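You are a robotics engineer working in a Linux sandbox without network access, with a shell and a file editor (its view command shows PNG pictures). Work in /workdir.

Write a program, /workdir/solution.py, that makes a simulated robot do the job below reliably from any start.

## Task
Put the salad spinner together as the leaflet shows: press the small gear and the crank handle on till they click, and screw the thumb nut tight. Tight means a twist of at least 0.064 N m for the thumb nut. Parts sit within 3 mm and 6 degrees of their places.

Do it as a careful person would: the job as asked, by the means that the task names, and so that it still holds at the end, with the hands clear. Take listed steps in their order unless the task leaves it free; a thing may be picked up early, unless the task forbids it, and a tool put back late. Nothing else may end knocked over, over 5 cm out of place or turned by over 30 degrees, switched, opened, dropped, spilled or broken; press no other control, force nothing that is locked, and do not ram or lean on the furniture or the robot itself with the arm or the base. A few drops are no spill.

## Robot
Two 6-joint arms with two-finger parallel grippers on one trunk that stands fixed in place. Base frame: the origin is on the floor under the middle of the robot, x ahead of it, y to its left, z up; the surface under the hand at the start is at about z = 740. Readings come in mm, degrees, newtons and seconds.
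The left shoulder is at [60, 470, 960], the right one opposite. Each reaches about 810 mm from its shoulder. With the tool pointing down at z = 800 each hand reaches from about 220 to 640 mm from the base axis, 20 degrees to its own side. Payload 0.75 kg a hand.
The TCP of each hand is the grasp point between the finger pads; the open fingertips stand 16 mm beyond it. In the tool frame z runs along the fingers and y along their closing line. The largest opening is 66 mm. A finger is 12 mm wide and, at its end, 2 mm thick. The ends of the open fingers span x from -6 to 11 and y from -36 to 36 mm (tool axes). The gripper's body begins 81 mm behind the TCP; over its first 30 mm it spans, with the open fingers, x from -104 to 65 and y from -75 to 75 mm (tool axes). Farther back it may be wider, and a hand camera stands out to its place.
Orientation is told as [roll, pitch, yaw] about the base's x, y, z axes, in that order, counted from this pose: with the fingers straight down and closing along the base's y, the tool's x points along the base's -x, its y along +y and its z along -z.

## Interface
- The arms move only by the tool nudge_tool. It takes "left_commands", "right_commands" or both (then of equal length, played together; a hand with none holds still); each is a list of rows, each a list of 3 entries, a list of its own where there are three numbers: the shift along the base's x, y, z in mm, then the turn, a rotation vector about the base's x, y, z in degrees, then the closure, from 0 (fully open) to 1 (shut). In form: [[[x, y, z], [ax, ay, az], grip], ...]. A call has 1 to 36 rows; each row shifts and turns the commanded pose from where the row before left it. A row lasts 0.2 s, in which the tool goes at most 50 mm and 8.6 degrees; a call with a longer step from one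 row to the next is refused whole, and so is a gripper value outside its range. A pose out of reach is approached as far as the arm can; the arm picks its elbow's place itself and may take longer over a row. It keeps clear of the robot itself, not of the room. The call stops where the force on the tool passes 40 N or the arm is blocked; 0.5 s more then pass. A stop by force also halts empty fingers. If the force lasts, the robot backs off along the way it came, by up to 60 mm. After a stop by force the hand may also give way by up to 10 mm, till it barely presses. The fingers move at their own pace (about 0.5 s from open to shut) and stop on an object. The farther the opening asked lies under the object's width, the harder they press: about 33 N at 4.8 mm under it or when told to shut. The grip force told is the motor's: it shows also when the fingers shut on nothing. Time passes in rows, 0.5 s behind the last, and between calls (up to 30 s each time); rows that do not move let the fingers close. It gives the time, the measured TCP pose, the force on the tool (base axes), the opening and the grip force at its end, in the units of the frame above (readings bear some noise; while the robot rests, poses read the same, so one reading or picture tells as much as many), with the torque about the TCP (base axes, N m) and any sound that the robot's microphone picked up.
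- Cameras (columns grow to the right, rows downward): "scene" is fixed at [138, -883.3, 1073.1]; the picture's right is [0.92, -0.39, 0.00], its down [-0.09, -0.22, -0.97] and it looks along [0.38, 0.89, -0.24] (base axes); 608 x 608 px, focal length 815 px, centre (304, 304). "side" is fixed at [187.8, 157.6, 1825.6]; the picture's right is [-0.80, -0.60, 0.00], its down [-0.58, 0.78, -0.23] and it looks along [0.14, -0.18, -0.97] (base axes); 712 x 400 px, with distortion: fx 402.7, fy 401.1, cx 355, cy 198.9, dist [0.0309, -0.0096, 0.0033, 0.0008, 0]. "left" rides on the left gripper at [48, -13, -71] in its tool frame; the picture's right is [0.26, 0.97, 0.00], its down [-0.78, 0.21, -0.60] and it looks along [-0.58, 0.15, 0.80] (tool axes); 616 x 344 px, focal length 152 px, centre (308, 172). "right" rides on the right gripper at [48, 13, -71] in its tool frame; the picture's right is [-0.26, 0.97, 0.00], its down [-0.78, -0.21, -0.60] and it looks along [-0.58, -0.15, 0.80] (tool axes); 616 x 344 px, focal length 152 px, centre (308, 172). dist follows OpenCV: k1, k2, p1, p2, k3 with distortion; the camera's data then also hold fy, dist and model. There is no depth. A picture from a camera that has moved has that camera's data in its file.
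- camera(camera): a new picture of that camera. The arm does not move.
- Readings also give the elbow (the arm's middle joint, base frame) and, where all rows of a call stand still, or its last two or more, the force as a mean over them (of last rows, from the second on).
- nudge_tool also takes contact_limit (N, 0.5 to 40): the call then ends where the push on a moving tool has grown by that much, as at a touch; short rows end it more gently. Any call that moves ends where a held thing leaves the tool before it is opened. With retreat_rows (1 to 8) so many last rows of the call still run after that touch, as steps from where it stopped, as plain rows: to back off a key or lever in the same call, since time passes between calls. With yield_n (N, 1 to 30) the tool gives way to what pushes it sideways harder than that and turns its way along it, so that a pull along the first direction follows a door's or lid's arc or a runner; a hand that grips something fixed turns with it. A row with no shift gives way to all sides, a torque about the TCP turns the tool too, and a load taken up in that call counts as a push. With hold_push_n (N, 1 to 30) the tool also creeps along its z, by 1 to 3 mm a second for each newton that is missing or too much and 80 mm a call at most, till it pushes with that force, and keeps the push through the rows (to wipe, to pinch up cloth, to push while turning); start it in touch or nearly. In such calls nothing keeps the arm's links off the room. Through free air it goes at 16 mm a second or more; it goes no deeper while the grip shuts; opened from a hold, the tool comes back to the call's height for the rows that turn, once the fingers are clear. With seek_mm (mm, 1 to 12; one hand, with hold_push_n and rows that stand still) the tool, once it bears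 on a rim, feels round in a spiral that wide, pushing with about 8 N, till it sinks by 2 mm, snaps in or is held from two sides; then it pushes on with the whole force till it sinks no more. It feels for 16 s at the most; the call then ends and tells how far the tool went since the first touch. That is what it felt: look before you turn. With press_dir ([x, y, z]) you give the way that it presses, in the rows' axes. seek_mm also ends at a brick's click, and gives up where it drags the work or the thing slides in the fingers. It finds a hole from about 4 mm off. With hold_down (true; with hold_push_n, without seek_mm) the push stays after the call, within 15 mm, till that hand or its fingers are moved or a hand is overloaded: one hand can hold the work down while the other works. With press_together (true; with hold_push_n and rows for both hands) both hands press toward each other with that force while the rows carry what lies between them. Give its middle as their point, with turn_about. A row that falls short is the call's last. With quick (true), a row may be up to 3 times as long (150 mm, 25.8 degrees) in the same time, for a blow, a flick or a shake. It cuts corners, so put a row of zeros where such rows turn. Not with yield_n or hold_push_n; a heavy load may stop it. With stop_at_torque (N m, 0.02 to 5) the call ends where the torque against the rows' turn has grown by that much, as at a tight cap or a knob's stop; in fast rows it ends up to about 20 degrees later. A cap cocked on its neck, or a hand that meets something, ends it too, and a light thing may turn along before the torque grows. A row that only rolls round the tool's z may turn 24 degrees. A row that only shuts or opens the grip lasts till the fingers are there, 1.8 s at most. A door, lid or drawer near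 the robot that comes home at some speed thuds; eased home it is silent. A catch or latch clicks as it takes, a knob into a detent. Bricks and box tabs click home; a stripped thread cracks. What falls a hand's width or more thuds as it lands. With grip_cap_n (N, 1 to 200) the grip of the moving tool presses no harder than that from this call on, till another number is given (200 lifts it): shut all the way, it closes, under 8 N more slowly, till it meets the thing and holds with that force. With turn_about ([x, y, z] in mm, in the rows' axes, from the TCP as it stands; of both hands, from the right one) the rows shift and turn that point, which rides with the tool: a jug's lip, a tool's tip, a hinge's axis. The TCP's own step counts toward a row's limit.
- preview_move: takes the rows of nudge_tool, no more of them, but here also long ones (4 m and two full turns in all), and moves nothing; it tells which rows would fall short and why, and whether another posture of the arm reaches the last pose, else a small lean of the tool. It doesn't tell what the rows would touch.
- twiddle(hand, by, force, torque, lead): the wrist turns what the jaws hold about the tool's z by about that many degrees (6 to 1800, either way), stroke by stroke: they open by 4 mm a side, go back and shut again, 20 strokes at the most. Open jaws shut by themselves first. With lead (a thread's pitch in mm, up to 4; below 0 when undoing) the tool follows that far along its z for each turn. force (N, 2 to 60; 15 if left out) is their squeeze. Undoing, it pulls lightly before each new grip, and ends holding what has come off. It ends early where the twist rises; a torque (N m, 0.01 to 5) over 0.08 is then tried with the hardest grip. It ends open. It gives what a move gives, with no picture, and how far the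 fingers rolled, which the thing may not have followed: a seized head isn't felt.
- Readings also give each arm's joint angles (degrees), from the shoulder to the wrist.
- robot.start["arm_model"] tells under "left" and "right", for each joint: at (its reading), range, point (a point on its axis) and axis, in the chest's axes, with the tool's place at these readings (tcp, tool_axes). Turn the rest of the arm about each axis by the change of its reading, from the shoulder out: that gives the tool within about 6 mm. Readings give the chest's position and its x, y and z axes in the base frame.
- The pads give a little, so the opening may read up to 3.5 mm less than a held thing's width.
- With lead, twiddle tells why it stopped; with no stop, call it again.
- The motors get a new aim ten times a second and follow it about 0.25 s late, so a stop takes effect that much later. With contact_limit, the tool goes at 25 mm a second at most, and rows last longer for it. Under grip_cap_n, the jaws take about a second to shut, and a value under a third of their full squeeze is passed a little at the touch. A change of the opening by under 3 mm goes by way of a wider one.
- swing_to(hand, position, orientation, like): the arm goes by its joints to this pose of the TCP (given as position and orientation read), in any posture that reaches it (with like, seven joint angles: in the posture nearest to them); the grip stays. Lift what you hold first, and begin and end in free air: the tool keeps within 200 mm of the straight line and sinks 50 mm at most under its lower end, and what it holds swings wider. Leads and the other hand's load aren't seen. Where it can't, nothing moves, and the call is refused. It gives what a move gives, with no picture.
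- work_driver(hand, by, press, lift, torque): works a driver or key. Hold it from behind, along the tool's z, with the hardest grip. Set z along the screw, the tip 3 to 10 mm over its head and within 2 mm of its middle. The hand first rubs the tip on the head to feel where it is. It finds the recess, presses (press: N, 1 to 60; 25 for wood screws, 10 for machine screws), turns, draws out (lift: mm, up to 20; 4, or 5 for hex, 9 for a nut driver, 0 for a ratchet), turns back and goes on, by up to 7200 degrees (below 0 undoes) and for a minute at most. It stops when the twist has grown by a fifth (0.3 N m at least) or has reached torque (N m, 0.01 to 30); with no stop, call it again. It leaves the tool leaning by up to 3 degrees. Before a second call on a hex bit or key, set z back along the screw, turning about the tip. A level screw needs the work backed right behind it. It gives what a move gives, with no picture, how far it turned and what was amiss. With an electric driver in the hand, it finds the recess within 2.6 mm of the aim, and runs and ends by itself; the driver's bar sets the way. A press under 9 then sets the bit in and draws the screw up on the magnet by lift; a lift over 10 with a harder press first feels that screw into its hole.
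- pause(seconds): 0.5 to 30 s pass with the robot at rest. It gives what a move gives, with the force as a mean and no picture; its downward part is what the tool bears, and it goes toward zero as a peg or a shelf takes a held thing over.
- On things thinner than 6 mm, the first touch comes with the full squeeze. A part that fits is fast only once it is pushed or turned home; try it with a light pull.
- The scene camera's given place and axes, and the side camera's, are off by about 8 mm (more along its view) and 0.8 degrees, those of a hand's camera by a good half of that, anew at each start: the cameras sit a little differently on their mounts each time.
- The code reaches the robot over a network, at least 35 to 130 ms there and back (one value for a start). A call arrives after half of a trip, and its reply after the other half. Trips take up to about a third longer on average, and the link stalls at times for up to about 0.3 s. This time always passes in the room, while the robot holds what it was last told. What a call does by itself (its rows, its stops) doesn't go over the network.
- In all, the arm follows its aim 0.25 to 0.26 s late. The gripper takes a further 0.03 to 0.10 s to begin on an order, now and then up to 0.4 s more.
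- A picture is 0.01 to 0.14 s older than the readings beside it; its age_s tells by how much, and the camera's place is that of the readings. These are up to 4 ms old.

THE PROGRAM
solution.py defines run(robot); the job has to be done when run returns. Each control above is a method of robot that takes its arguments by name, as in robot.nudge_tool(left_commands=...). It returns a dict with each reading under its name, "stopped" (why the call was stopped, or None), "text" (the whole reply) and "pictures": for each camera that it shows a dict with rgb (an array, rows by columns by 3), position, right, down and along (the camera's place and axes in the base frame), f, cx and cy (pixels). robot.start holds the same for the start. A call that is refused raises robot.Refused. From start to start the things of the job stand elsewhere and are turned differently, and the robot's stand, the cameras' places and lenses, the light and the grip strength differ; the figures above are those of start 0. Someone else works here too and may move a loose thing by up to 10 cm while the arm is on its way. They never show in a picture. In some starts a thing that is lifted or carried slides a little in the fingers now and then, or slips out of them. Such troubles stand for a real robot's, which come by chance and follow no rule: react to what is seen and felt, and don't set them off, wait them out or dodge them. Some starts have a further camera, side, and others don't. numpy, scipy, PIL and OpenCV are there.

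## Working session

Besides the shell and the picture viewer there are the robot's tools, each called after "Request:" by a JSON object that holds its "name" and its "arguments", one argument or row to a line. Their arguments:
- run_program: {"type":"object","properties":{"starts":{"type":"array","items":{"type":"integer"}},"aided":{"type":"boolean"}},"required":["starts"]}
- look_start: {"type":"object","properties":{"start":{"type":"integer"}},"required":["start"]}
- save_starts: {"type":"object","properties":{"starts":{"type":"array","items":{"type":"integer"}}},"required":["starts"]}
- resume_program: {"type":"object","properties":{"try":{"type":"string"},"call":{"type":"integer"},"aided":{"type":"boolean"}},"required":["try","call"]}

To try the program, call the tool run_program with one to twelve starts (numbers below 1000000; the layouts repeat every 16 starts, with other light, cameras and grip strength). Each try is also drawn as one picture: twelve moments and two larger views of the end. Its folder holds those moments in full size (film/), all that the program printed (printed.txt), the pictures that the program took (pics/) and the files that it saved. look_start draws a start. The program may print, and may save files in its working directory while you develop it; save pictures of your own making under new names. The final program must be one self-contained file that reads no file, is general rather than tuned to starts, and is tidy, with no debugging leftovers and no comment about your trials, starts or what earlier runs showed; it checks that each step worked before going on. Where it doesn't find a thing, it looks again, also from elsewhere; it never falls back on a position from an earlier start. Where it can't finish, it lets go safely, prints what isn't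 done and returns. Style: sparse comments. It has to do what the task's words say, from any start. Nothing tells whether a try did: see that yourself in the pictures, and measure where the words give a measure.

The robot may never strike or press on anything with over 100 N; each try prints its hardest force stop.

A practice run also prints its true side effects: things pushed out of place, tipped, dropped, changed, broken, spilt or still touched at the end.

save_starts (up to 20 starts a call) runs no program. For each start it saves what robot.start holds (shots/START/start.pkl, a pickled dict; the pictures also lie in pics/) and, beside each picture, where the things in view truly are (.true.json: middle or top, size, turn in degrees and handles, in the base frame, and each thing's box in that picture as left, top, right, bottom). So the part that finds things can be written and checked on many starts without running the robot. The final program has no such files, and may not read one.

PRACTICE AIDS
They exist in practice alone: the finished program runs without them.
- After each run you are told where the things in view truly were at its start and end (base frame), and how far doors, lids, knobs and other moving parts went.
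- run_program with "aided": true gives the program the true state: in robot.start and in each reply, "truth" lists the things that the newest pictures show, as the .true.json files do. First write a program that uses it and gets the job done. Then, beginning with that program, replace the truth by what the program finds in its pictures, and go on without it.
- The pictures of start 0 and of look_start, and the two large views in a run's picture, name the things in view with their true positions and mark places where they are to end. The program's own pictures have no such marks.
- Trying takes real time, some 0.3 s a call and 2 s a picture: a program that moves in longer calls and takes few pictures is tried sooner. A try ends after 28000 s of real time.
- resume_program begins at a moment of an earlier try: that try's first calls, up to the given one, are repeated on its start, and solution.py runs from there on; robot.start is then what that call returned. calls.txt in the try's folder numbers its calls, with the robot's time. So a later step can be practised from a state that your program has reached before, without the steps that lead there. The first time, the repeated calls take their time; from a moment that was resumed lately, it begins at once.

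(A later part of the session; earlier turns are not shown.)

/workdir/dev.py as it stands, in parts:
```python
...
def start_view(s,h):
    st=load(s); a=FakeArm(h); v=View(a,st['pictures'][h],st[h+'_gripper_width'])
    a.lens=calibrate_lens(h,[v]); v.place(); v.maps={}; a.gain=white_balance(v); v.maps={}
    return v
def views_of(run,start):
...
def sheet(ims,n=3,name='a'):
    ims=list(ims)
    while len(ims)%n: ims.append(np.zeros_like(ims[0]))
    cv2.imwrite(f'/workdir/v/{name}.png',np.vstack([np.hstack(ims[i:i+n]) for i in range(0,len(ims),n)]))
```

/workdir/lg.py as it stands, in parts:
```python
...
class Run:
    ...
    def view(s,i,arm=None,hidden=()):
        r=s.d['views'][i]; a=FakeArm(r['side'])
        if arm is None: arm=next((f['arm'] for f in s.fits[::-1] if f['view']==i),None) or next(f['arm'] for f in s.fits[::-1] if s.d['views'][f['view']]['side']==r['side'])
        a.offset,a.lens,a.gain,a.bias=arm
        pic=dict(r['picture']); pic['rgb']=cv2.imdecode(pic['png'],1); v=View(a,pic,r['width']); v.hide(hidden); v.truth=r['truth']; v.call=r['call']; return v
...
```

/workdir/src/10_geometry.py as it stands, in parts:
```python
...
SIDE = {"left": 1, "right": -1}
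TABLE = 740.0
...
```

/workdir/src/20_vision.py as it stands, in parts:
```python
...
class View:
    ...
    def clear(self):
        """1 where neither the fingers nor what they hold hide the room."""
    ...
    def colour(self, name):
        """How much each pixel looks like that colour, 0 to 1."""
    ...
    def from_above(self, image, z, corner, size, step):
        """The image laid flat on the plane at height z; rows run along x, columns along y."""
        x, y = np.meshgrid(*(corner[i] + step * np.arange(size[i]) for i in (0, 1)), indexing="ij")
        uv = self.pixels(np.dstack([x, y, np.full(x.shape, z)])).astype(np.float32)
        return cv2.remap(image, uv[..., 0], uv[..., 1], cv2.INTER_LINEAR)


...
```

```bash
cd /workdir && cat > t22.py <<'E'
from lg import *
def wood_map(views):
    corner,size=np.array([160.,-640]),(150,320)
    seen=[v.from_above(v.colour('wood')*v.clear(),TABLE,corner,size,4.) for v in views]
    return np.max(seen,0)
ims=[]
r=Run('014'); sets=[[r.view(i) for i in range(6)]]
for s in (2,12,13,15):
    V,arms=views_of(f'009_start{s}',s); vs=list(V.values()); print(s,[(v.arm.side[0],v.p.round()) for v in vs][:8]); sets.append([v for v in vs if v.p[2]>940])
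for s in (0,1,3,5,6,7,8,9,10,11,14): sets.append([start_view(s,h) for h in SIDE])
for vs in sets:
    m=wood_map(vs); im=cv2.resize((m[::-1,::-1]*255).astype(np.uint8),None,fx=1.6,fy=1.6); im[:2]=128; im[:,:2]=128; ims.append(im)
sheet(ims,3)
E
python3 t22.py
```

```text
2 [('l', array([ 376.,  180., 1008.])), ('r', array([ 325., -137., 1017.])), ('r', array([ 488., -163.,  889.])), ('r', array([ 552., -160.,  847.])), ('r', array([ 521., -160.,  855.])), ('r', array([ 525., -159.,  879.])), ('r', array([ 420., -163.,  867.])), ('r', array([381.,   1., 928.]))]
12 [('l', array([ 349.,   49., 1006.])), ('r', array([ 395., -349., 1001.])), ('r', array([ 508., -279.,  889.])), ('r', array([ 573., -281.,  849.])), ('r', array([ 543., -278.,  856.])), ('r', array([ 543., -279.,  871.])), ('r', array([ 442., -279.,  875.])), ('r', array([379.,   3., 924.]))]
13 [('l', array([ 318.,  155., 1070.])), ('r', array([ 328., -126., 1008.])), ('r', array([ 437., -114.,  889.])), ('r', array([ 503., -111.,  848.])), ('r', array([ 470., -108.,  857.])), ('r', array([ 471., -110.,  870.])), ('r', array([ 371., -110.,  874.])), ('r', array([379.,   1., 926.]))]
15 [('l', array([ 324.,  141., 1051.])), ('r', array([ 390., -144.,  976.])), ('r', array([ 428., -219.,  893.])), ('r', array([ 488., -213.,  848.])), ('r', array([ 464., -214.,  860.])), ('r', array([ 459., -213.,  864.])), ('r', array([ 363., -214.,  880.])), ('r', array([380.,   0., 922.]))]
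```

View /workdir/v/a.png

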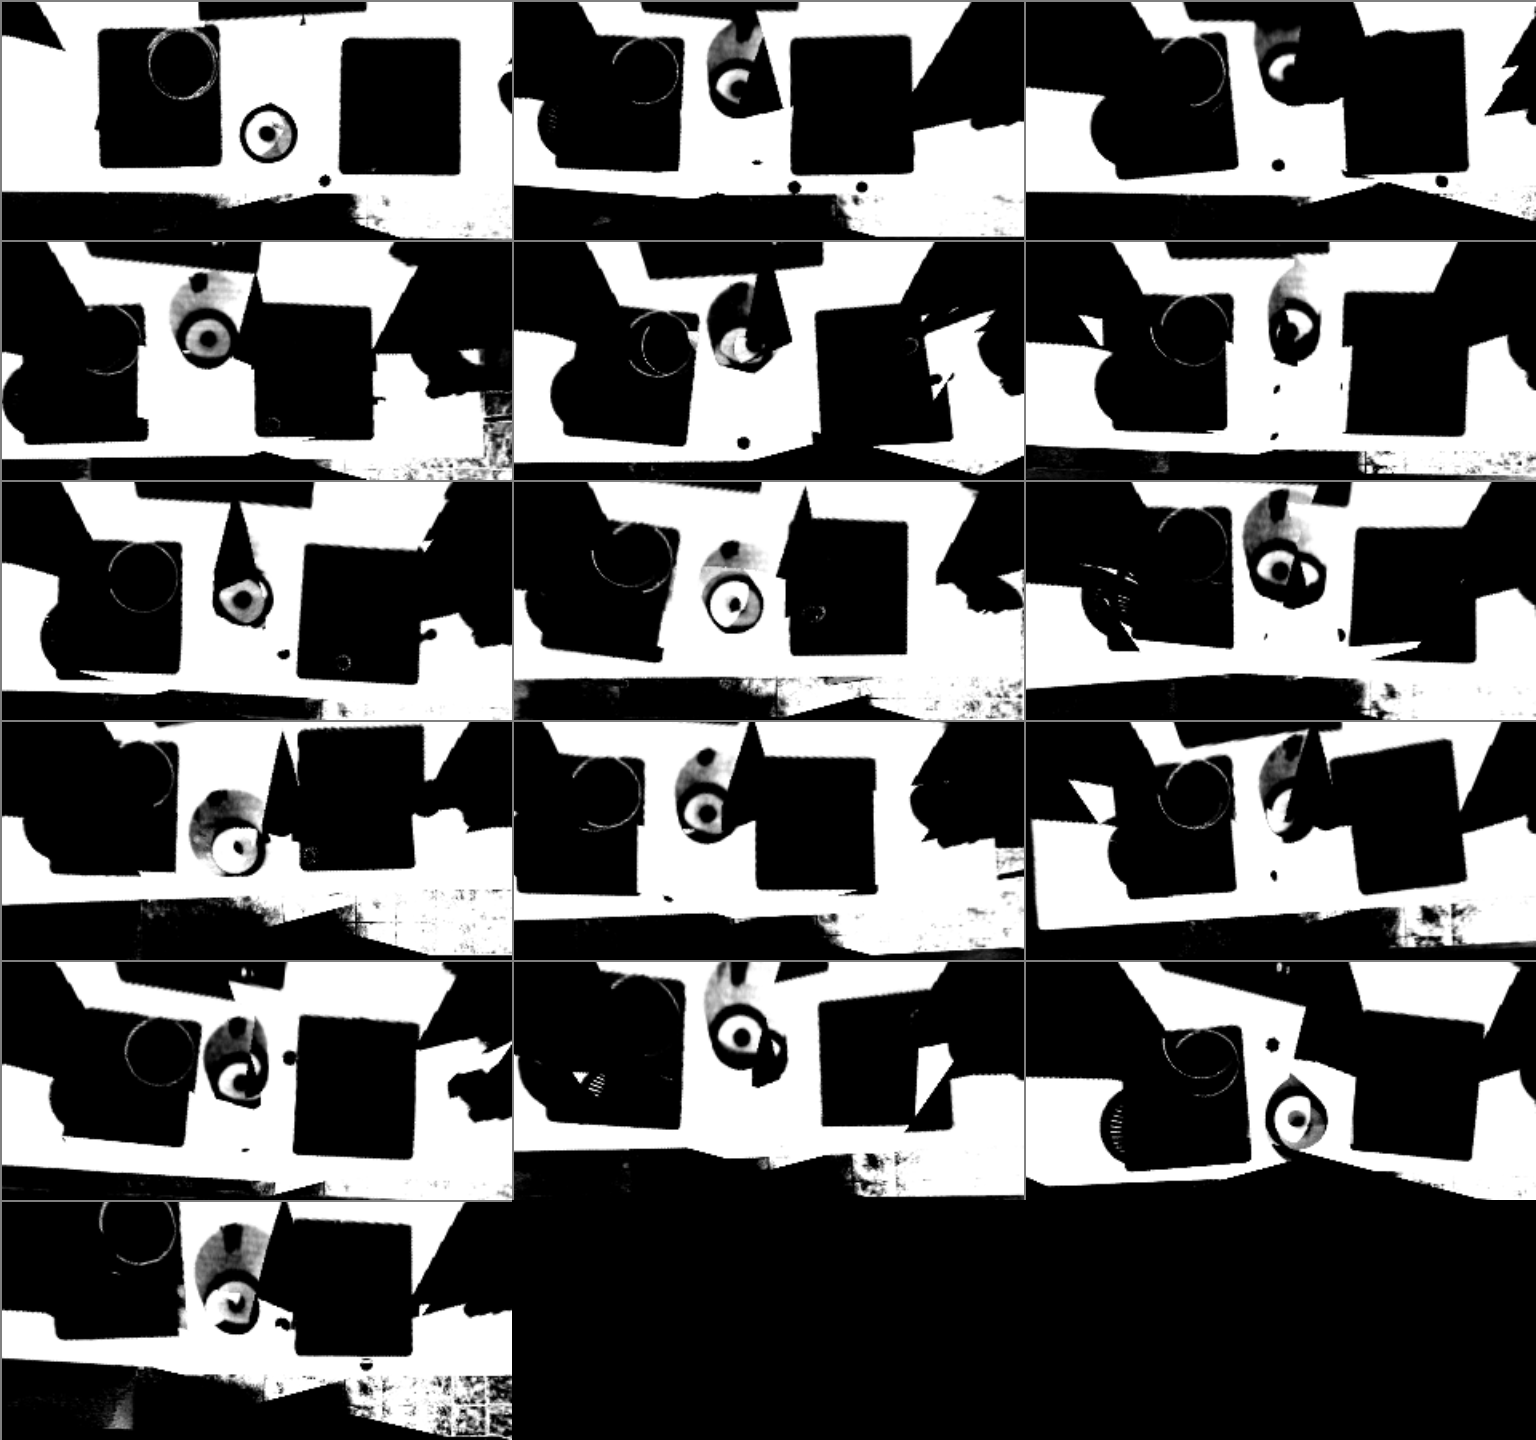

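```bash
cd /workdir && wc -l src/*.py && cat src/10_geometry.py src/20_vision.py
```

```text
  111 src/10_geometry.py
  168 src/20_vision.py
  115 src/30_shapes.py
  104 src/35_find.py
  242 src/40_arm.py
  175 src/50_job.py
  915 total
"""Assembles the salad spinner by visual servoing with the two hand cameras (mm, degrees, newtons)."""
import cv2
import numpy as np
from scipy.ndimage import gaussian_filter, gaussian_filter1d, map_coordinates
from scipy.spatial.transform import Rotation

UP = np.array([0.0, 0.0, 1.0])
DOWN = np.diag([-1.0, 1.0, -1.0])
FLANGE = np.array([[0.0, 0.0, 1.0], [0.0, 1.0, 0.0], [-1.0, 0.0, 0.0]])
SIDE = {"left": 1, "right": -1}
TABLE = 740.0


class Failed(Exception):
    pass


# ---------------------------------------------------------------- geometry

def rot(vector):
    return Rotation.from_rotvec(np.radians(np.asarray(vector, float))).as_matrix()


def rotvec(matrix):
    return np.degrees(Rotation.from_matrix(matrix).as_rotvec())


def spin(angle):
    return rot(UP * angle)


def norm(v):
    return float(np.linalg.norm(v))


def unit(v):
    return np.asarray(v, float) / max(norm(v), 1e-9)


def flat(v, z=0.0):
    return np.array([v[0], v[1], z], float)


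def heading(v):
    return float(np.degrees(np.arctan2(v[1], v[0])))


def toward(angle):
    return spin(angle)[:, 0]


def wrap(angle, period=360.0):
    return (angle + period / 2) % period - period / 2


def swing(a, b):
    """The smallest rotation that takes direction a to direction b."""
    axis = np.cross(a, b)
    return rot(unit(axis) * np.degrees(np.arctan2(norm(axis), np.dot(a, b))))


def tilt_of(R):
    return float(np.degrees(np.arccos(np.clip(R[2, 2], -1, 1))))


def ramp(x, low, high):
    return np.clip((x - low) / (high - low), 0, 1)


def solve(residuals, x, scale, priors, steps=4):
    """Gauss-Newton with Cauchy weights on the residuals and plain weights on the priors."""
    x = np.array(x, float)
    both = lambda v: np.concatenate([residuals(v), priors(v)])
    plain = len(priors(x))
    for _ in range(steps):
        r = both(x)
        J = np.column_stack([(both(x + d) - r) * 1e3 for d in np.eye(len(x)) * 1e-3])
        w = 1 / (1 + (r / scale) ** 2)
        w[len(w) - plain:] = 1
        H = J.T @ (J * w[:, None]) + 1e-9 * np.eye(len(x))
        x -= np.linalg.solve(H, J.T @ (w * r))
    return x, H


def shoulder(side):
    return np.array([60.0, 470.0 * SIDE[side], 960.0])


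def forward(side, q):
    s = -SIDE[side]
    R = spin(s * q[0]) @ rot([0, q[1], 0])
    p = shoulder(side) + R @ [60, 0, 300]
    R = R @ rot([0, q[2] - 90, 0])
    p = p + R @ [300, 0, 0]
    R = R @ rot([s * q[3], 0, 0]) @ rot([0, q[4], 0]) @ rot([s * q[5], 0, 0])
    return p + R @ [200, 0, 0], R @ FLANGE


def inverse(side, p, R):
    s = -SIDE[side]
    w = p - 200 * R[:, 2] - shoulder(side)
    upper, d = np.hypot(60, 300), min(norm(w), 605.0)
    lift = np.degrees(np.arctan2(w[2], np.hypot(w[0], w[1]))
                      + np.arccos(np.clip((upper ** 2 + d ** 2 - 9e4) / (2 * upper * d), -1, 1)))
    bend = np.degrees(np.arccos(np.clip((upper ** 2 + 9e4 - d ** 2) / (600 * upper), -1, 1)))
    q1 = 90 - lift - heading([300, 60])
    q2 = 270 - lift - bend - q1
    wrist = (spin(heading(w)) @ rot([0, q1 + q2 - 90, 0])).T @ R @ FLANGE.T
    a, b, c = Rotation.from_matrix(wrist).as_euler("XYX", degrees=True)
    return np.array([s * heading(w), q1, q2, s * a, b, s * c])


# ---------------------------------------------------------------- pictures

def mount(side):
    """Nominal place and axes (rows: right, down, along) of a hand's camera in its tool frame."""
    s = -SIDE[side]
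    along = unit([-0.5767, -0.1526 * s, 0.8025])
    right = unit([-0.256 * s, 0.9667, 0])
    right = unit(right - along * (along @ right))
    return np.array([48.05, 12.8 * s, -70.8]), np.array([right, np.cross(along, right), along])


def finger_edges(width):
    """Points and tangents on the outline of both fingers, in the tool frame."""
    points, tangents = [], []
    for s in (1, -1):
        for a, b, t in (((8.65, 2.0, 15.65), (15.55, 16.6, -18), np.linspace(0.08, 1, 24)),
                        ((-1.04, 0.14, 15.65), (8.65, 0.14, 15.65), np.linspace(0.2, 0.8, 6)),
                        ((-25.2, 6.8, -52), (-1.04, 0.11, 15.65), np.linspace(0, 0.95, 36))):
            a, b = (np.array([x, s * (width / 2 + y), z]) for x, y, z in (a, b))
            points.append(a + (b - a) * t[:, None])
            tangents.append(np.tile(unit(b - a) * s, (len(t), 1)))
    return np.vstack(points), np.vstack(tangents)


FINGER_SLICES = [(15.65, -1.0, 8.7, 0.0, 2.0), (-18, -13.0, 15.6, 0.0, 16.6), (-35, -19.0, 24.0, 2.0, 26.0),
                 (-52, -25.2, 31.0, 5.0, 33.0), (-62, -27.0, 28.0, 5.0, 33.0)]


def finger_solids(width):
    for s in (1, -1):
        boxes = [[(x, s * (width / 2 + y), z) for x in (x0, x1) for y in (y0, y1)]
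                 for z, x0, x1, y0, y1 in FINGER_SLICES]
        for a, b in zip(boxes, boxes[1:]):
            yield np.array(a + b)


class View:
    """One picture of a hand's camera, with the pose that the arm read for its tool."""

    def __init__(self, arm, picture, width):
        self.arm, self.width = arm, width
        self.rgb = np.asarray(picture["rgb"], np.float32)
        self.f, self.centre = picture["f"], np.array([picture["cx"], picture["cy"]]) - 0.5
        place, axes = mount(arm.side)
        u, _, v = np.linalg.svd(np.array([picture["right"], picture["down"], picture["along"]]).T @ axes)
        self.read = np.asarray(picture["position"], float) - u @ v @ place - arm.bias, u @ v
        self.hidden, self.maps = [], {}
        self.place()

    def place(self):
        self.p, self.R = self.arm.forward(inverse(self.arm.side, *self.read))
        place, axes = self.arm.lens
        self.eye, self.axes = self.p + self.R @ place, axes @ self.R.T
        return self

    def hide(self, solids):
        self.hidden = list(solids)
        self.maps.pop("clear", None)

    def pixels(self, points):
        c = (np.asarray(points) - self.eye) @ self.axes.T
        return self.f * c[..., :2] / np.maximum(c[..., 2:], 4.0) + self.centre

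    def on_plane(self, uv, z):
        uv = (np.asarray(uv, float) - self.centre) / self.f
        d = np.concatenate([uv, np.ones(uv.shape[:-1] + (1,))], -1) @ self.axes
        return self.eye + d * (z - self.eye[2]) / np.minimum(d[..., 2:], -1e-3)

    def clear(self):
        """1 where neither the fingers nor what they hold hide the room."""
        if "clear" not in self.maps:
            mask = np.ones(self.rgb.shape[:2], np.uint8)
            for solid in [self.p + s @ self.R.T for s in finger_solids(self.width)] + self.hidden:
                uv = self.pixels(solid).astype(np.float32)
                cv2.fillConvexPoly(mask, np.rint(cv2.convexHull(uv)).astype(np.int32), 0)
            mask[0] = mask[-50:] = mask[:, [0, -1]] = 0
            self.maps["clear"] = cv2.erode(mask, np.ones((3, 3), np.uint8)).astype(np.float32)
        return self.maps["clear"]

    def colour(self, name):
        """How much each pixel looks like that colour, 0 to 1."""
        if name not in self.maps:
            r, g, b = np.moveaxis(gaussian_filter(self.rgb, (0.5, 0.5, 0)) * self.arm.gain + 5, 2, 0)
            rg, gb = np.log(r / g), np.log(g / b)
            self.maps[name] = {
                "green": lambda: ramp(-rg, 0.02, 0.22) * ramp(gb, 0.1, 0.26),
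                "ring": lambda: ramp(-rg, -0.08, 0.1) * ramp(gb, 0.03, 0.1),
                "orange": lambda: ramp(rg, 0.28, 0.46) * ramp(gb / np.maximum(rg, 0.3), 0.45, 0.75),
                "red": lambda: ramp(rg - 1.3 * gb, 0.0, 0.35) * ramp(rg, 0.15, 0.4),
                "white": lambda: ramp(-np.hypot(rg - 0.03, gb - 0.07), -0.27, -0.12) * ramp(g, 70, 125),
                "wood": lambda: ramp(-np.hypot(rg - 0.22, (gb - 0.36) * 0.7), -0.17, -0.11) * ramp(g, 55, 75),
                "amber": lambda: (r - b) / 90,
                "dark": lambda: -np.log(r + g + b + 60) * 1.5,
            }[name]().astype(np.float32)
        return self.maps[name]

    def sample(self, image, uv):
        return map_coordinates(image, [uv[..., 1], uv[..., 0]], order=1, mode="nearest")

    def edges(self, uv, normals, colour, span):
        """Where the colour ends along each outward normal, and how sure that is."""
        s = np.arange(-span - 3, span + 3.01, 0.25)
        line = uv[:, None] + s[None, :, None] * normals[:, None]
        layers = [90 * self.colour(colour)] if colour == "amber" else np.moveaxis(self.rgb, 2, 0)
        slopes = [gaussian_filter1d(self.sample(layer, line), 2.6, axis=1, order=1) * 4 for layer in layers]
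        strength = np.sqrt(sum(g ** 2 for g in slopes))
        like = gaussian_filter1d(self.sample(self.colour(colour), line), 2, axis=1)
        gate = np.clip(np.roll(like, 7, 1) - np.roll(like, -7, 1), 0, 1)
        peak = (strength >= np.roll(strength, 1, 1)) & (strength > np.roll(strength, -1, 1))
        score = np.sqrt(np.minimum(strength, 60)) * gate * peak * (1 - 0.35 * (s / (span + 1)) ** 2)
        i, k = np.arange(len(uv)), np.argmax(score[:, 12:-12], 1) + 12
        a, b, c = strength[i, k - 1], strength[i, k], strength[i, k + 1]
        offset = s[k] + 0.25 * np.clip(0.5 * (a - c) / np.minimum(a - 2 * b + c, -1e-6), -1, 1)
        return uv + offset[:, None] * normals, ramp(score[i, k], 0.25, 1.8)

    def from_above(self, image, z, corner, size, step):
        """The image laid flat on the plane at height z; rows run along x, columns along y."""
        x, y = np.meshgrid(*(corner[i] + step * np.arange(size[i]) for i in (0, 1)), indexing="ij")
        uv = self.pixels(np.dstack([x, y, np.full(x.shape, z)])).astype(np.float32)
        return cv2.remap(image, uv[..., 0], uv[..., 1], cv2.INTER_LINEAR)


def calibrate_lens(side, views):
    """The camera's true place on the gripper, from the outline of the open fingers."""
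    place, axes = mount(side)

    def pixels(points, x, view):
        c = (points - place - x[..., None, :3]) @ (rot(x[3:]) if x.ndim == 1 else np.eye(3)) @ axes.T
        return view.f * c[..., :2] / c[..., 2:] + view.centre

    def outline(view, x):
        points, tangents = finger_edges(view.width)
        uv = pixels(points, x, view)
        t = pixels(points + 0.1 * tangents, x, view) - uv
        return points, uv, np.c_[t[:, 1], -t[:, 0]] / np.linalg.norm(t, axis=1)[:, None]

    grid = np.mgrid[-16:16.1:1, -13:13.1:1, -19.5:19.6:1.5].reshape(3, -1).T
    score = np.zeros(len(grid))
    for view in views:
        points, _, normals = (a[::2] for a in outline(view, np.zeros(6)))
        uv = np.clip(np.rint(pixels(points, grid, view)).astype(int), 0, np.array(view.rgb.shape[1::-1]) - 1)
        slope = sum(gaussian_filter(view.colour("dark"), 2, order=order)[uv[..., 1], uv[..., 0]] * normals[:, i]
                    for i, order in enumerate([(0, 1), (1, 0)]))
        score -= np.clip(slope, -0.09, 0.09).sum(1)
    x = np.r_[grid[np.argmax(score)], 0, 0, 0]
    for span in (5, 3, 2):
        seen = []
        for view in views:
            points, uv, normals = outline(view, x)
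            seen.append((view, points, normals, *view.edges(uv, normals, "dark", span)))
        misses = lambda v: np.concatenate([np.sum((pixels(p, v, w) - e) * n, 1) * k for w, p, n, e, k in seen])
        x, _ = solve(misses, x, span / 7, lambda v: v * np.repeat([0.07, 1.2], 3) * np.sqrt(len(views)))
    return place + x[:3], axes @ rot(x[3:]).T



def white_balance(view):
    """Channel gains that give the table top its usual colour."""
    top = view.from_above(view.rgb * view.clear()[..., None], TABLE, (260, -550), (100, 275), 4.0).reshape(-1, 3) + 5
    ratios = np.log(top[:, :2] / top[:, 1:])
    usual = middle = np.array([0.22, 0.35])
    for radius in (0.17, 0.1, 0.07):
        wood = (np.linalg.norm(ratios - middle, axis=1) < radius) & (top[:, 1] > 60)
        if wood.sum() < 200:
            return np.ones(3)
        middle = np.median(ratios[wood], 0)
    return np.exp([usual[0] - middle[0], 0, middle[1] - usual[1]]) * 130 / np.median(top[wood, 1])
```

```bash
cd /workdir && cat src/30_shapes.py src/35_find.py
```

```text
# ---------------------------------------------------------------- the parts' shapes

def circle(radius, z, x=0.0, count=48):
    a = np.linspace(0, 2 * np.pi, count, endpoint=False)
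    return np.c_[x + radius * np.cos(a), radius * np.sin(a), np.full(count, float(z))]


def turned(*profile, x=0.0, count=48):
    return np.vstack([circle(r, z, x, count) for r, z in profile])


def teeth(count, profile, z0, z1):
    tooth = np.array([(r, s * half, z) for r, half in profile for s in (1, -1) for z in (z0, z1)], float)
    return [tooth @ spin(360 * i / count).T for i in range(count)]


def bar(x0, x1, half, z0, z1):
    return np.array([(x, y, z) for x in (x0, x1) for y in (-half, half) for z in (z0, z1)], float)


class Shape:
    """Convex solids whose joint outline shows in one colour, and rings that bound a colour or a dark hole."""

    def __init__(self, colour, solids, rings=()):
        self.colour, self.solids, self.rings = colour, solids, rings

    def outline(self, view, p, R, spacing=2.0):
        """Visible edges as (points in the part's frame, pixels, outward normals, colour)."""
        found = []
        hulls = []
        for solid in self.solids:
            uv = view.pixels(p + solid @ R.T)
            order = cv2.convexHull(uv.astype(np.float32), returnPoints=False).ravel()
            hulls.append((solid[order], uv[order]))
        if hulls:
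            points, uv, normals = map(np.vstack, zip(*(self.along(view, p, R, *h, spacing) for h in hulls)))
            mask = np.zeros(np.array(view.rgb.shape[:2]) * 2, np.uint8)
            for _, corners in hulls:
                cv2.fillConvexPoly(mask, np.rint(corners * 32).astype(np.int32), 1, shift=4)
            free = view.sample(mask.astype(np.float32), (uv + normals) * 2) < 0.4
            found.append((points[free], uv[free], normals[free], self.colour))
        for ring, colour, side in self.rings:
            points, uv, normals = self.along(view, p, R, ring, view.pixels(p + ring @ R.T), spacing / 2)
            found.append((points, uv, normals * side, colour))
        visible = []
        for points, uv, normals, colour in found:
            keep = np.minimum(view.sample(view.clear(), uv), view.sample(view.clear(), uv + normals)) > 0.9
            visible.append((points[keep], uv[keep], normals[keep], colour))
        return [edge for edge in visible if len(edge[0])]

    @staticmethod
    def along(view, p, R, corners, uv, spacing):
        step = np.roll(uv, -1, 0) - uv
        length = np.maximum(np.linalg.norm(step, axis=1), 1e-6)
        ends = np.cumsum(length)
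        count = int(np.clip(ends[-1] / spacing, 8, 260))
        at = (np.arange(count) + 0.5) * ends[-1] / count
        i = np.searchsorted(ends, at)
        points = corners[i] + (np.roll(corners, -1, 0) - corners)[i] * (1 - (ends[i] - at) / length[i])[:, None]
        sense = np.sign(np.sum(uv[:, 0] * step[:, 1] - uv[:, 1] * step[:, 0]))
        return points, view.pixels(p + points @ R.T), sense * np.c_[step[i, 1], -step[i, 0]] / length[i, None]


class Pose:
    """A part's pose: p is the middle of its underside, R's third column its axis."""

    def __init__(self, p, R=np.eye(3), support=0.0, count=0, info=None):
        self.p, self.R, self.support, self.count, self.info = np.array(p, float), R, support, count, info

    def at(self, x=0.0, z=0.0):
        return self.p + self.R @ [x, 0, z]


def fit(shape, views, guess, spans=(6, 3, 2, 1.5), shift=(30, 30, 30), tilt=5.0, turn=0.01, axes=np.eye(3)):
    """Fits the shape's edges to the pictures. shift, tilt and turn say how well the guess is known on those axes."""
    sigma = np.r_[shift, np.ones(2) * tilt, turn]
    pose = lambda v: (guess.p + axes @ v[:3], rot(axes @ v[3:]) @ guess.R)
    x, H, seen = np.zeros(6), None, []

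    def misses(v):
        p, R = pose(v)
        return np.concatenate([np.sum((w.pixels(p + m @ R.T) - e) * n, 1) * k for w, m, n, e, k in seen])

    for span in spans:
        seen = [(view, points, normals, *view.edges(uv, normals, colour, span))
                for view in views for points, uv, normals, colour in shape.outline(view, *pose(x))]
        if not seen:
            return Pose(guess.p, guess.R)
        x, H = solve(misses, x, max(0.35, span / 5), lambda v: v / sigma, steps=3)
    sure = np.concatenate([k for *_, k in seen])
    hits = (np.abs(misses(x)) < 0.9 * sure) & (sure > 0.25)
    return Pose(*pose(x), float(hits.mean()), int(hits.sum()), H)


STUD, PIN = 49.5, 48.0
SHAPES = {
    "bowl": Shape("ring", [], [(circle(74, 2), "ring", 1)]),
    "basket": Shape("green", [turned((62, 0), (78, 60), (78, 64))]),
    "disc": Shape("orange", [turned((79, 7.5), (79, 10.5))]),
    "lid": Shape("white", [turned((91, 6), (91, 9))], [(circle(6, 21), "dark", 1)]),
    "gear": Shape("orange", [turned((11.5, 0), (11.5, 10), (10.5, 13.5), count=24)]
                  + teeth(12, [(11, 2.0), (16.3, 0.7)], 0, 10)),
    "wheel": Shape("green", [turned((33, 0), (33, 8)), turned((11, 8), (11, 22), count=24), bar(0, PIN + 3, 5.7, 16, 22),
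                             turned((9.2, 21), (9.2, 22), x=PIN, count=24), turned((4, 22), (4, 37), x=PIN, count=16)]
                   + teeth(30, [(32.5, 2.0), (37.5, 0.7)], 0, 8), [(circle(5.3, 22), "dark", 1)]),
    "nut": Shape("red", [turned((9, 0), (13.5, 3), (13.5, 14), count=32)]),
    "handle": Shape("white", [turned((9.5, 0), (9.5, 20), count=32), turned((9.5, 16), (12, 20), (12, 26), (9, 30), count=32)]),
}
HELD = {**SHAPES, "basket": Shape("green", SHAPES["basket"].solids, [
    (circle(74.4, 56), "green", -1), (circle(69.3, 36.5), "green", 1), (circle(67.5, 30), "green", -1)])}
PEGS = {
    "gear": Shape("amber", [turned((5.7, -10), count=16), turned((4.5, -10), (4.5, -1), (3.7, 0), count=16)]),
    "wheel": Shape("dark", [turned((4, -9), (4, -1), (3.2, 0), count=16)]),
}


# ---------------------------------------------------------------- finding parts

# radius and height of the round face that shows best from above
FACES = {"bowl": (74, 2), "basket": (78, 62), "disc": (79, 8), "lid": (91, 9),
         "wheel": (35, 6), "gear": (14, 8), "nut": (13.5, 10), "handle": (12, 20)}
WORKTOP = np.array([[225.0, -640.0], [715.0, 640.0]])


def round_mask(radius, size):
    return (np.hypot(*np.ogrid[-size:size + 1, -size:size + 1]) <= radius).astype(np.float32)


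def candidates(view, name, base, near=None, within=None):
    """Places on the plane at height base where a round patch has the part's colour and size."""
    radius, level = FACES[name]
    step = 2.0 if radius < 40 else 4.0
    low, high = WORKTOP if near is None else (near[:2] - within, near[:2] + within)
    corner, size = low - radius - 20, ((high - low + 2 * radius + 40) / step).astype(int)
    clear = view.from_above(view.clear(), base + level, corner, size, step)
    like = view.from_above(view.colour(SHAPES[name].colour), base + level, corner, size, step) * clear
    band = lambda a, b: round_mask(b / step, int(b / step) + 1) - round_mask(a / step, int(b / step) + 1)
    bands = (band(61, 74), band(25, 55)) if name == "bowl" else (band(-1, radius), band(radius + 4, radius + 14))
    (inside, seen), (outside, _) = (
        [cv2.filter2D(m, -1, k / k.sum(), borderType=cv2.BORDER_CONSTANT) for m in (like, clear)] for k in bands)
    score = (inside / (seen + 0.02) - outside / (_ + 0.02)) * (np.minimum(seen, _) > (0.7 if radius < 40 else 0.4))
    found = []
    for _ in range(4):
        i = np.array(np.unravel_index(np.argmax(score), score.shape))
        if score[tuple(i)] < 0.25:
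            break
        if np.all(corner + i * step > low) and np.all(corner + i * step < high):
            found.append((np.r_[corner + i * step, base], float(score[tuple(i)])))
        cv2.circle(score, (int(i[1]), int(i[0])), int(1.5 * radius / step), 0, -1)
    return found


def best_turn(view, pose, colour, inside, outside, angles):
    """The pose turned about its axis so that the inside points show the colour and the others don't."""
    def mean(points, R):
        uv = view.pixels(pose.p + points @ R.T)
        seen = view.sample(view.clear(), uv)
        return np.sum(view.sample(view.colour(colour), uv) * seen), np.sum(seen)

    def contrast(R):
        (a, m), (b, n) = mean(inside, R), mean(outside, R)
        return (a / m - b / n) * min(m / len(inside) * 1.5, 1) if min(m, n) > 1 else 0.0

    scores = [contrast(pose.R @ spin(a)) for a in angles]
    return Pose(pose.p, pose.R @ spin(angles[int(np.argmax(scores))]), pose.support, pose.count, pose.info), max(scores)


def with_turn(view, name, pose):
    """Finds how the part is turned, for those where it shows."""
    if name == "wheel":
        arm = np.array([(x, y, 22) for x in range(30, 56, 3) for y in (-4, 0, 4)] + [(PIN, 0, z) for z in range(22, 37)])
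        return best_turn(view, pose, "green", arm, np.vstack([arm @ spin(a).T for a in (-30, 30)]), range(0, 360, 2))[0]
    if name == "gear":
        tips = np.vstack([circle(r, 10, count=12) for r in (13, 14, 15)])
        return best_turn(view, pose, "orange", tips, tips @ spin(15).T, range(0, 30, 3))[0]
    if name == "lid":
        stud = np.array([(STUD + x, y, z) for x, y in ((0, 0), (2.5, 0), (-2.5, 0), (0, 2.5), (0, -2.5)) for z in range(24, 54, 3)])
        return best_turn(view, pose, "dark", stud, np.vstack([stud @ spin(a).T for a in (-25, 25)]), range(0, 360, 2))[0]
    return pose


def detect(view, name, base=TABLE + 2, near=None, within=None, avoid=()):
    """The best fit of the part in the picture, or None."""
    best = None
    for p, score in candidates(view, name, base, near, within):
        if any(norm(flat(p - c)) < r for c, r in avoid):
            continue
        big = FACES[name][0] > 40
        pose = fit(SHAPES[name], [view], with_turn(view, name, Pose(p)), (8, 4, 2, 1.5) if big else (4, 2, 1.5),
                   (30, 30, 3), 3.0 if big else 0.7, 3.0 if name in ("wheel", "gear") else 0.01)
        pose = with_turn(view, name, pose) if name == "lid" else pose
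        pose.score = score * pose.support
        if pose.support > 0.5 and abs(pose.p[2] - base) < 22 and (best is None or pose.score > best.score):
            best = pose
    return best


def slide(shape, view, guess, turns=(0,)):
    """The held part's pose, searched along the ways in which it can slide, tip and turn in the fingers."""
    edges = [e for e in shape.outline(view, guess.p, guess.R, 4.0) if e[3] == shape.colour]
    if not edges:
        return guess
    points, _, normals = (np.vstack([e[i] for e in edges]) for i in range(3))
    pivot, best = view.p + 8 * view.R[:, 2], (-np.inf, guess)
    like, clear, limit = view.colour(shape.colour), view.clear(), np.array(view.rgb.shape[1::-1]) - 1
    at = lambda image, uv: image[tuple(np.moveaxis(np.clip(np.rint(uv), 0, limit).astype(int), 2, 0)[::-1])]
    shifts = np.mgrid[-6:6.1:1.0, 0:1, -9:30.1:1.5].reshape(3, -1).T
    for tip in range(-15, 16, 3):
        swung = rot(view.R[:, 1] * tip)
        p = pivot + swung @ (guess.p - pivot) + shifts @ view.R.T
        for turn in turns:
            R = swung @ guess.R @ spin(turn)
            uv = view.pixels(p[:, None] + points @ R.T)
            seen = at(clear, uv)
            step = (at(like, uv - 2.5 * normals) - at(like, uv + 2.5 * normals)) * seen
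            score = step.sum(1) / (seen.sum(1) + 0.2 * len(points)) - 0.004 * (abs(tip) + np.linalg.norm(shifts, axis=1))
            best = max(best, (score.max(), Pose(p[np.argmax(score)], R)), key=lambda c: c[0])
    return best[1]
```

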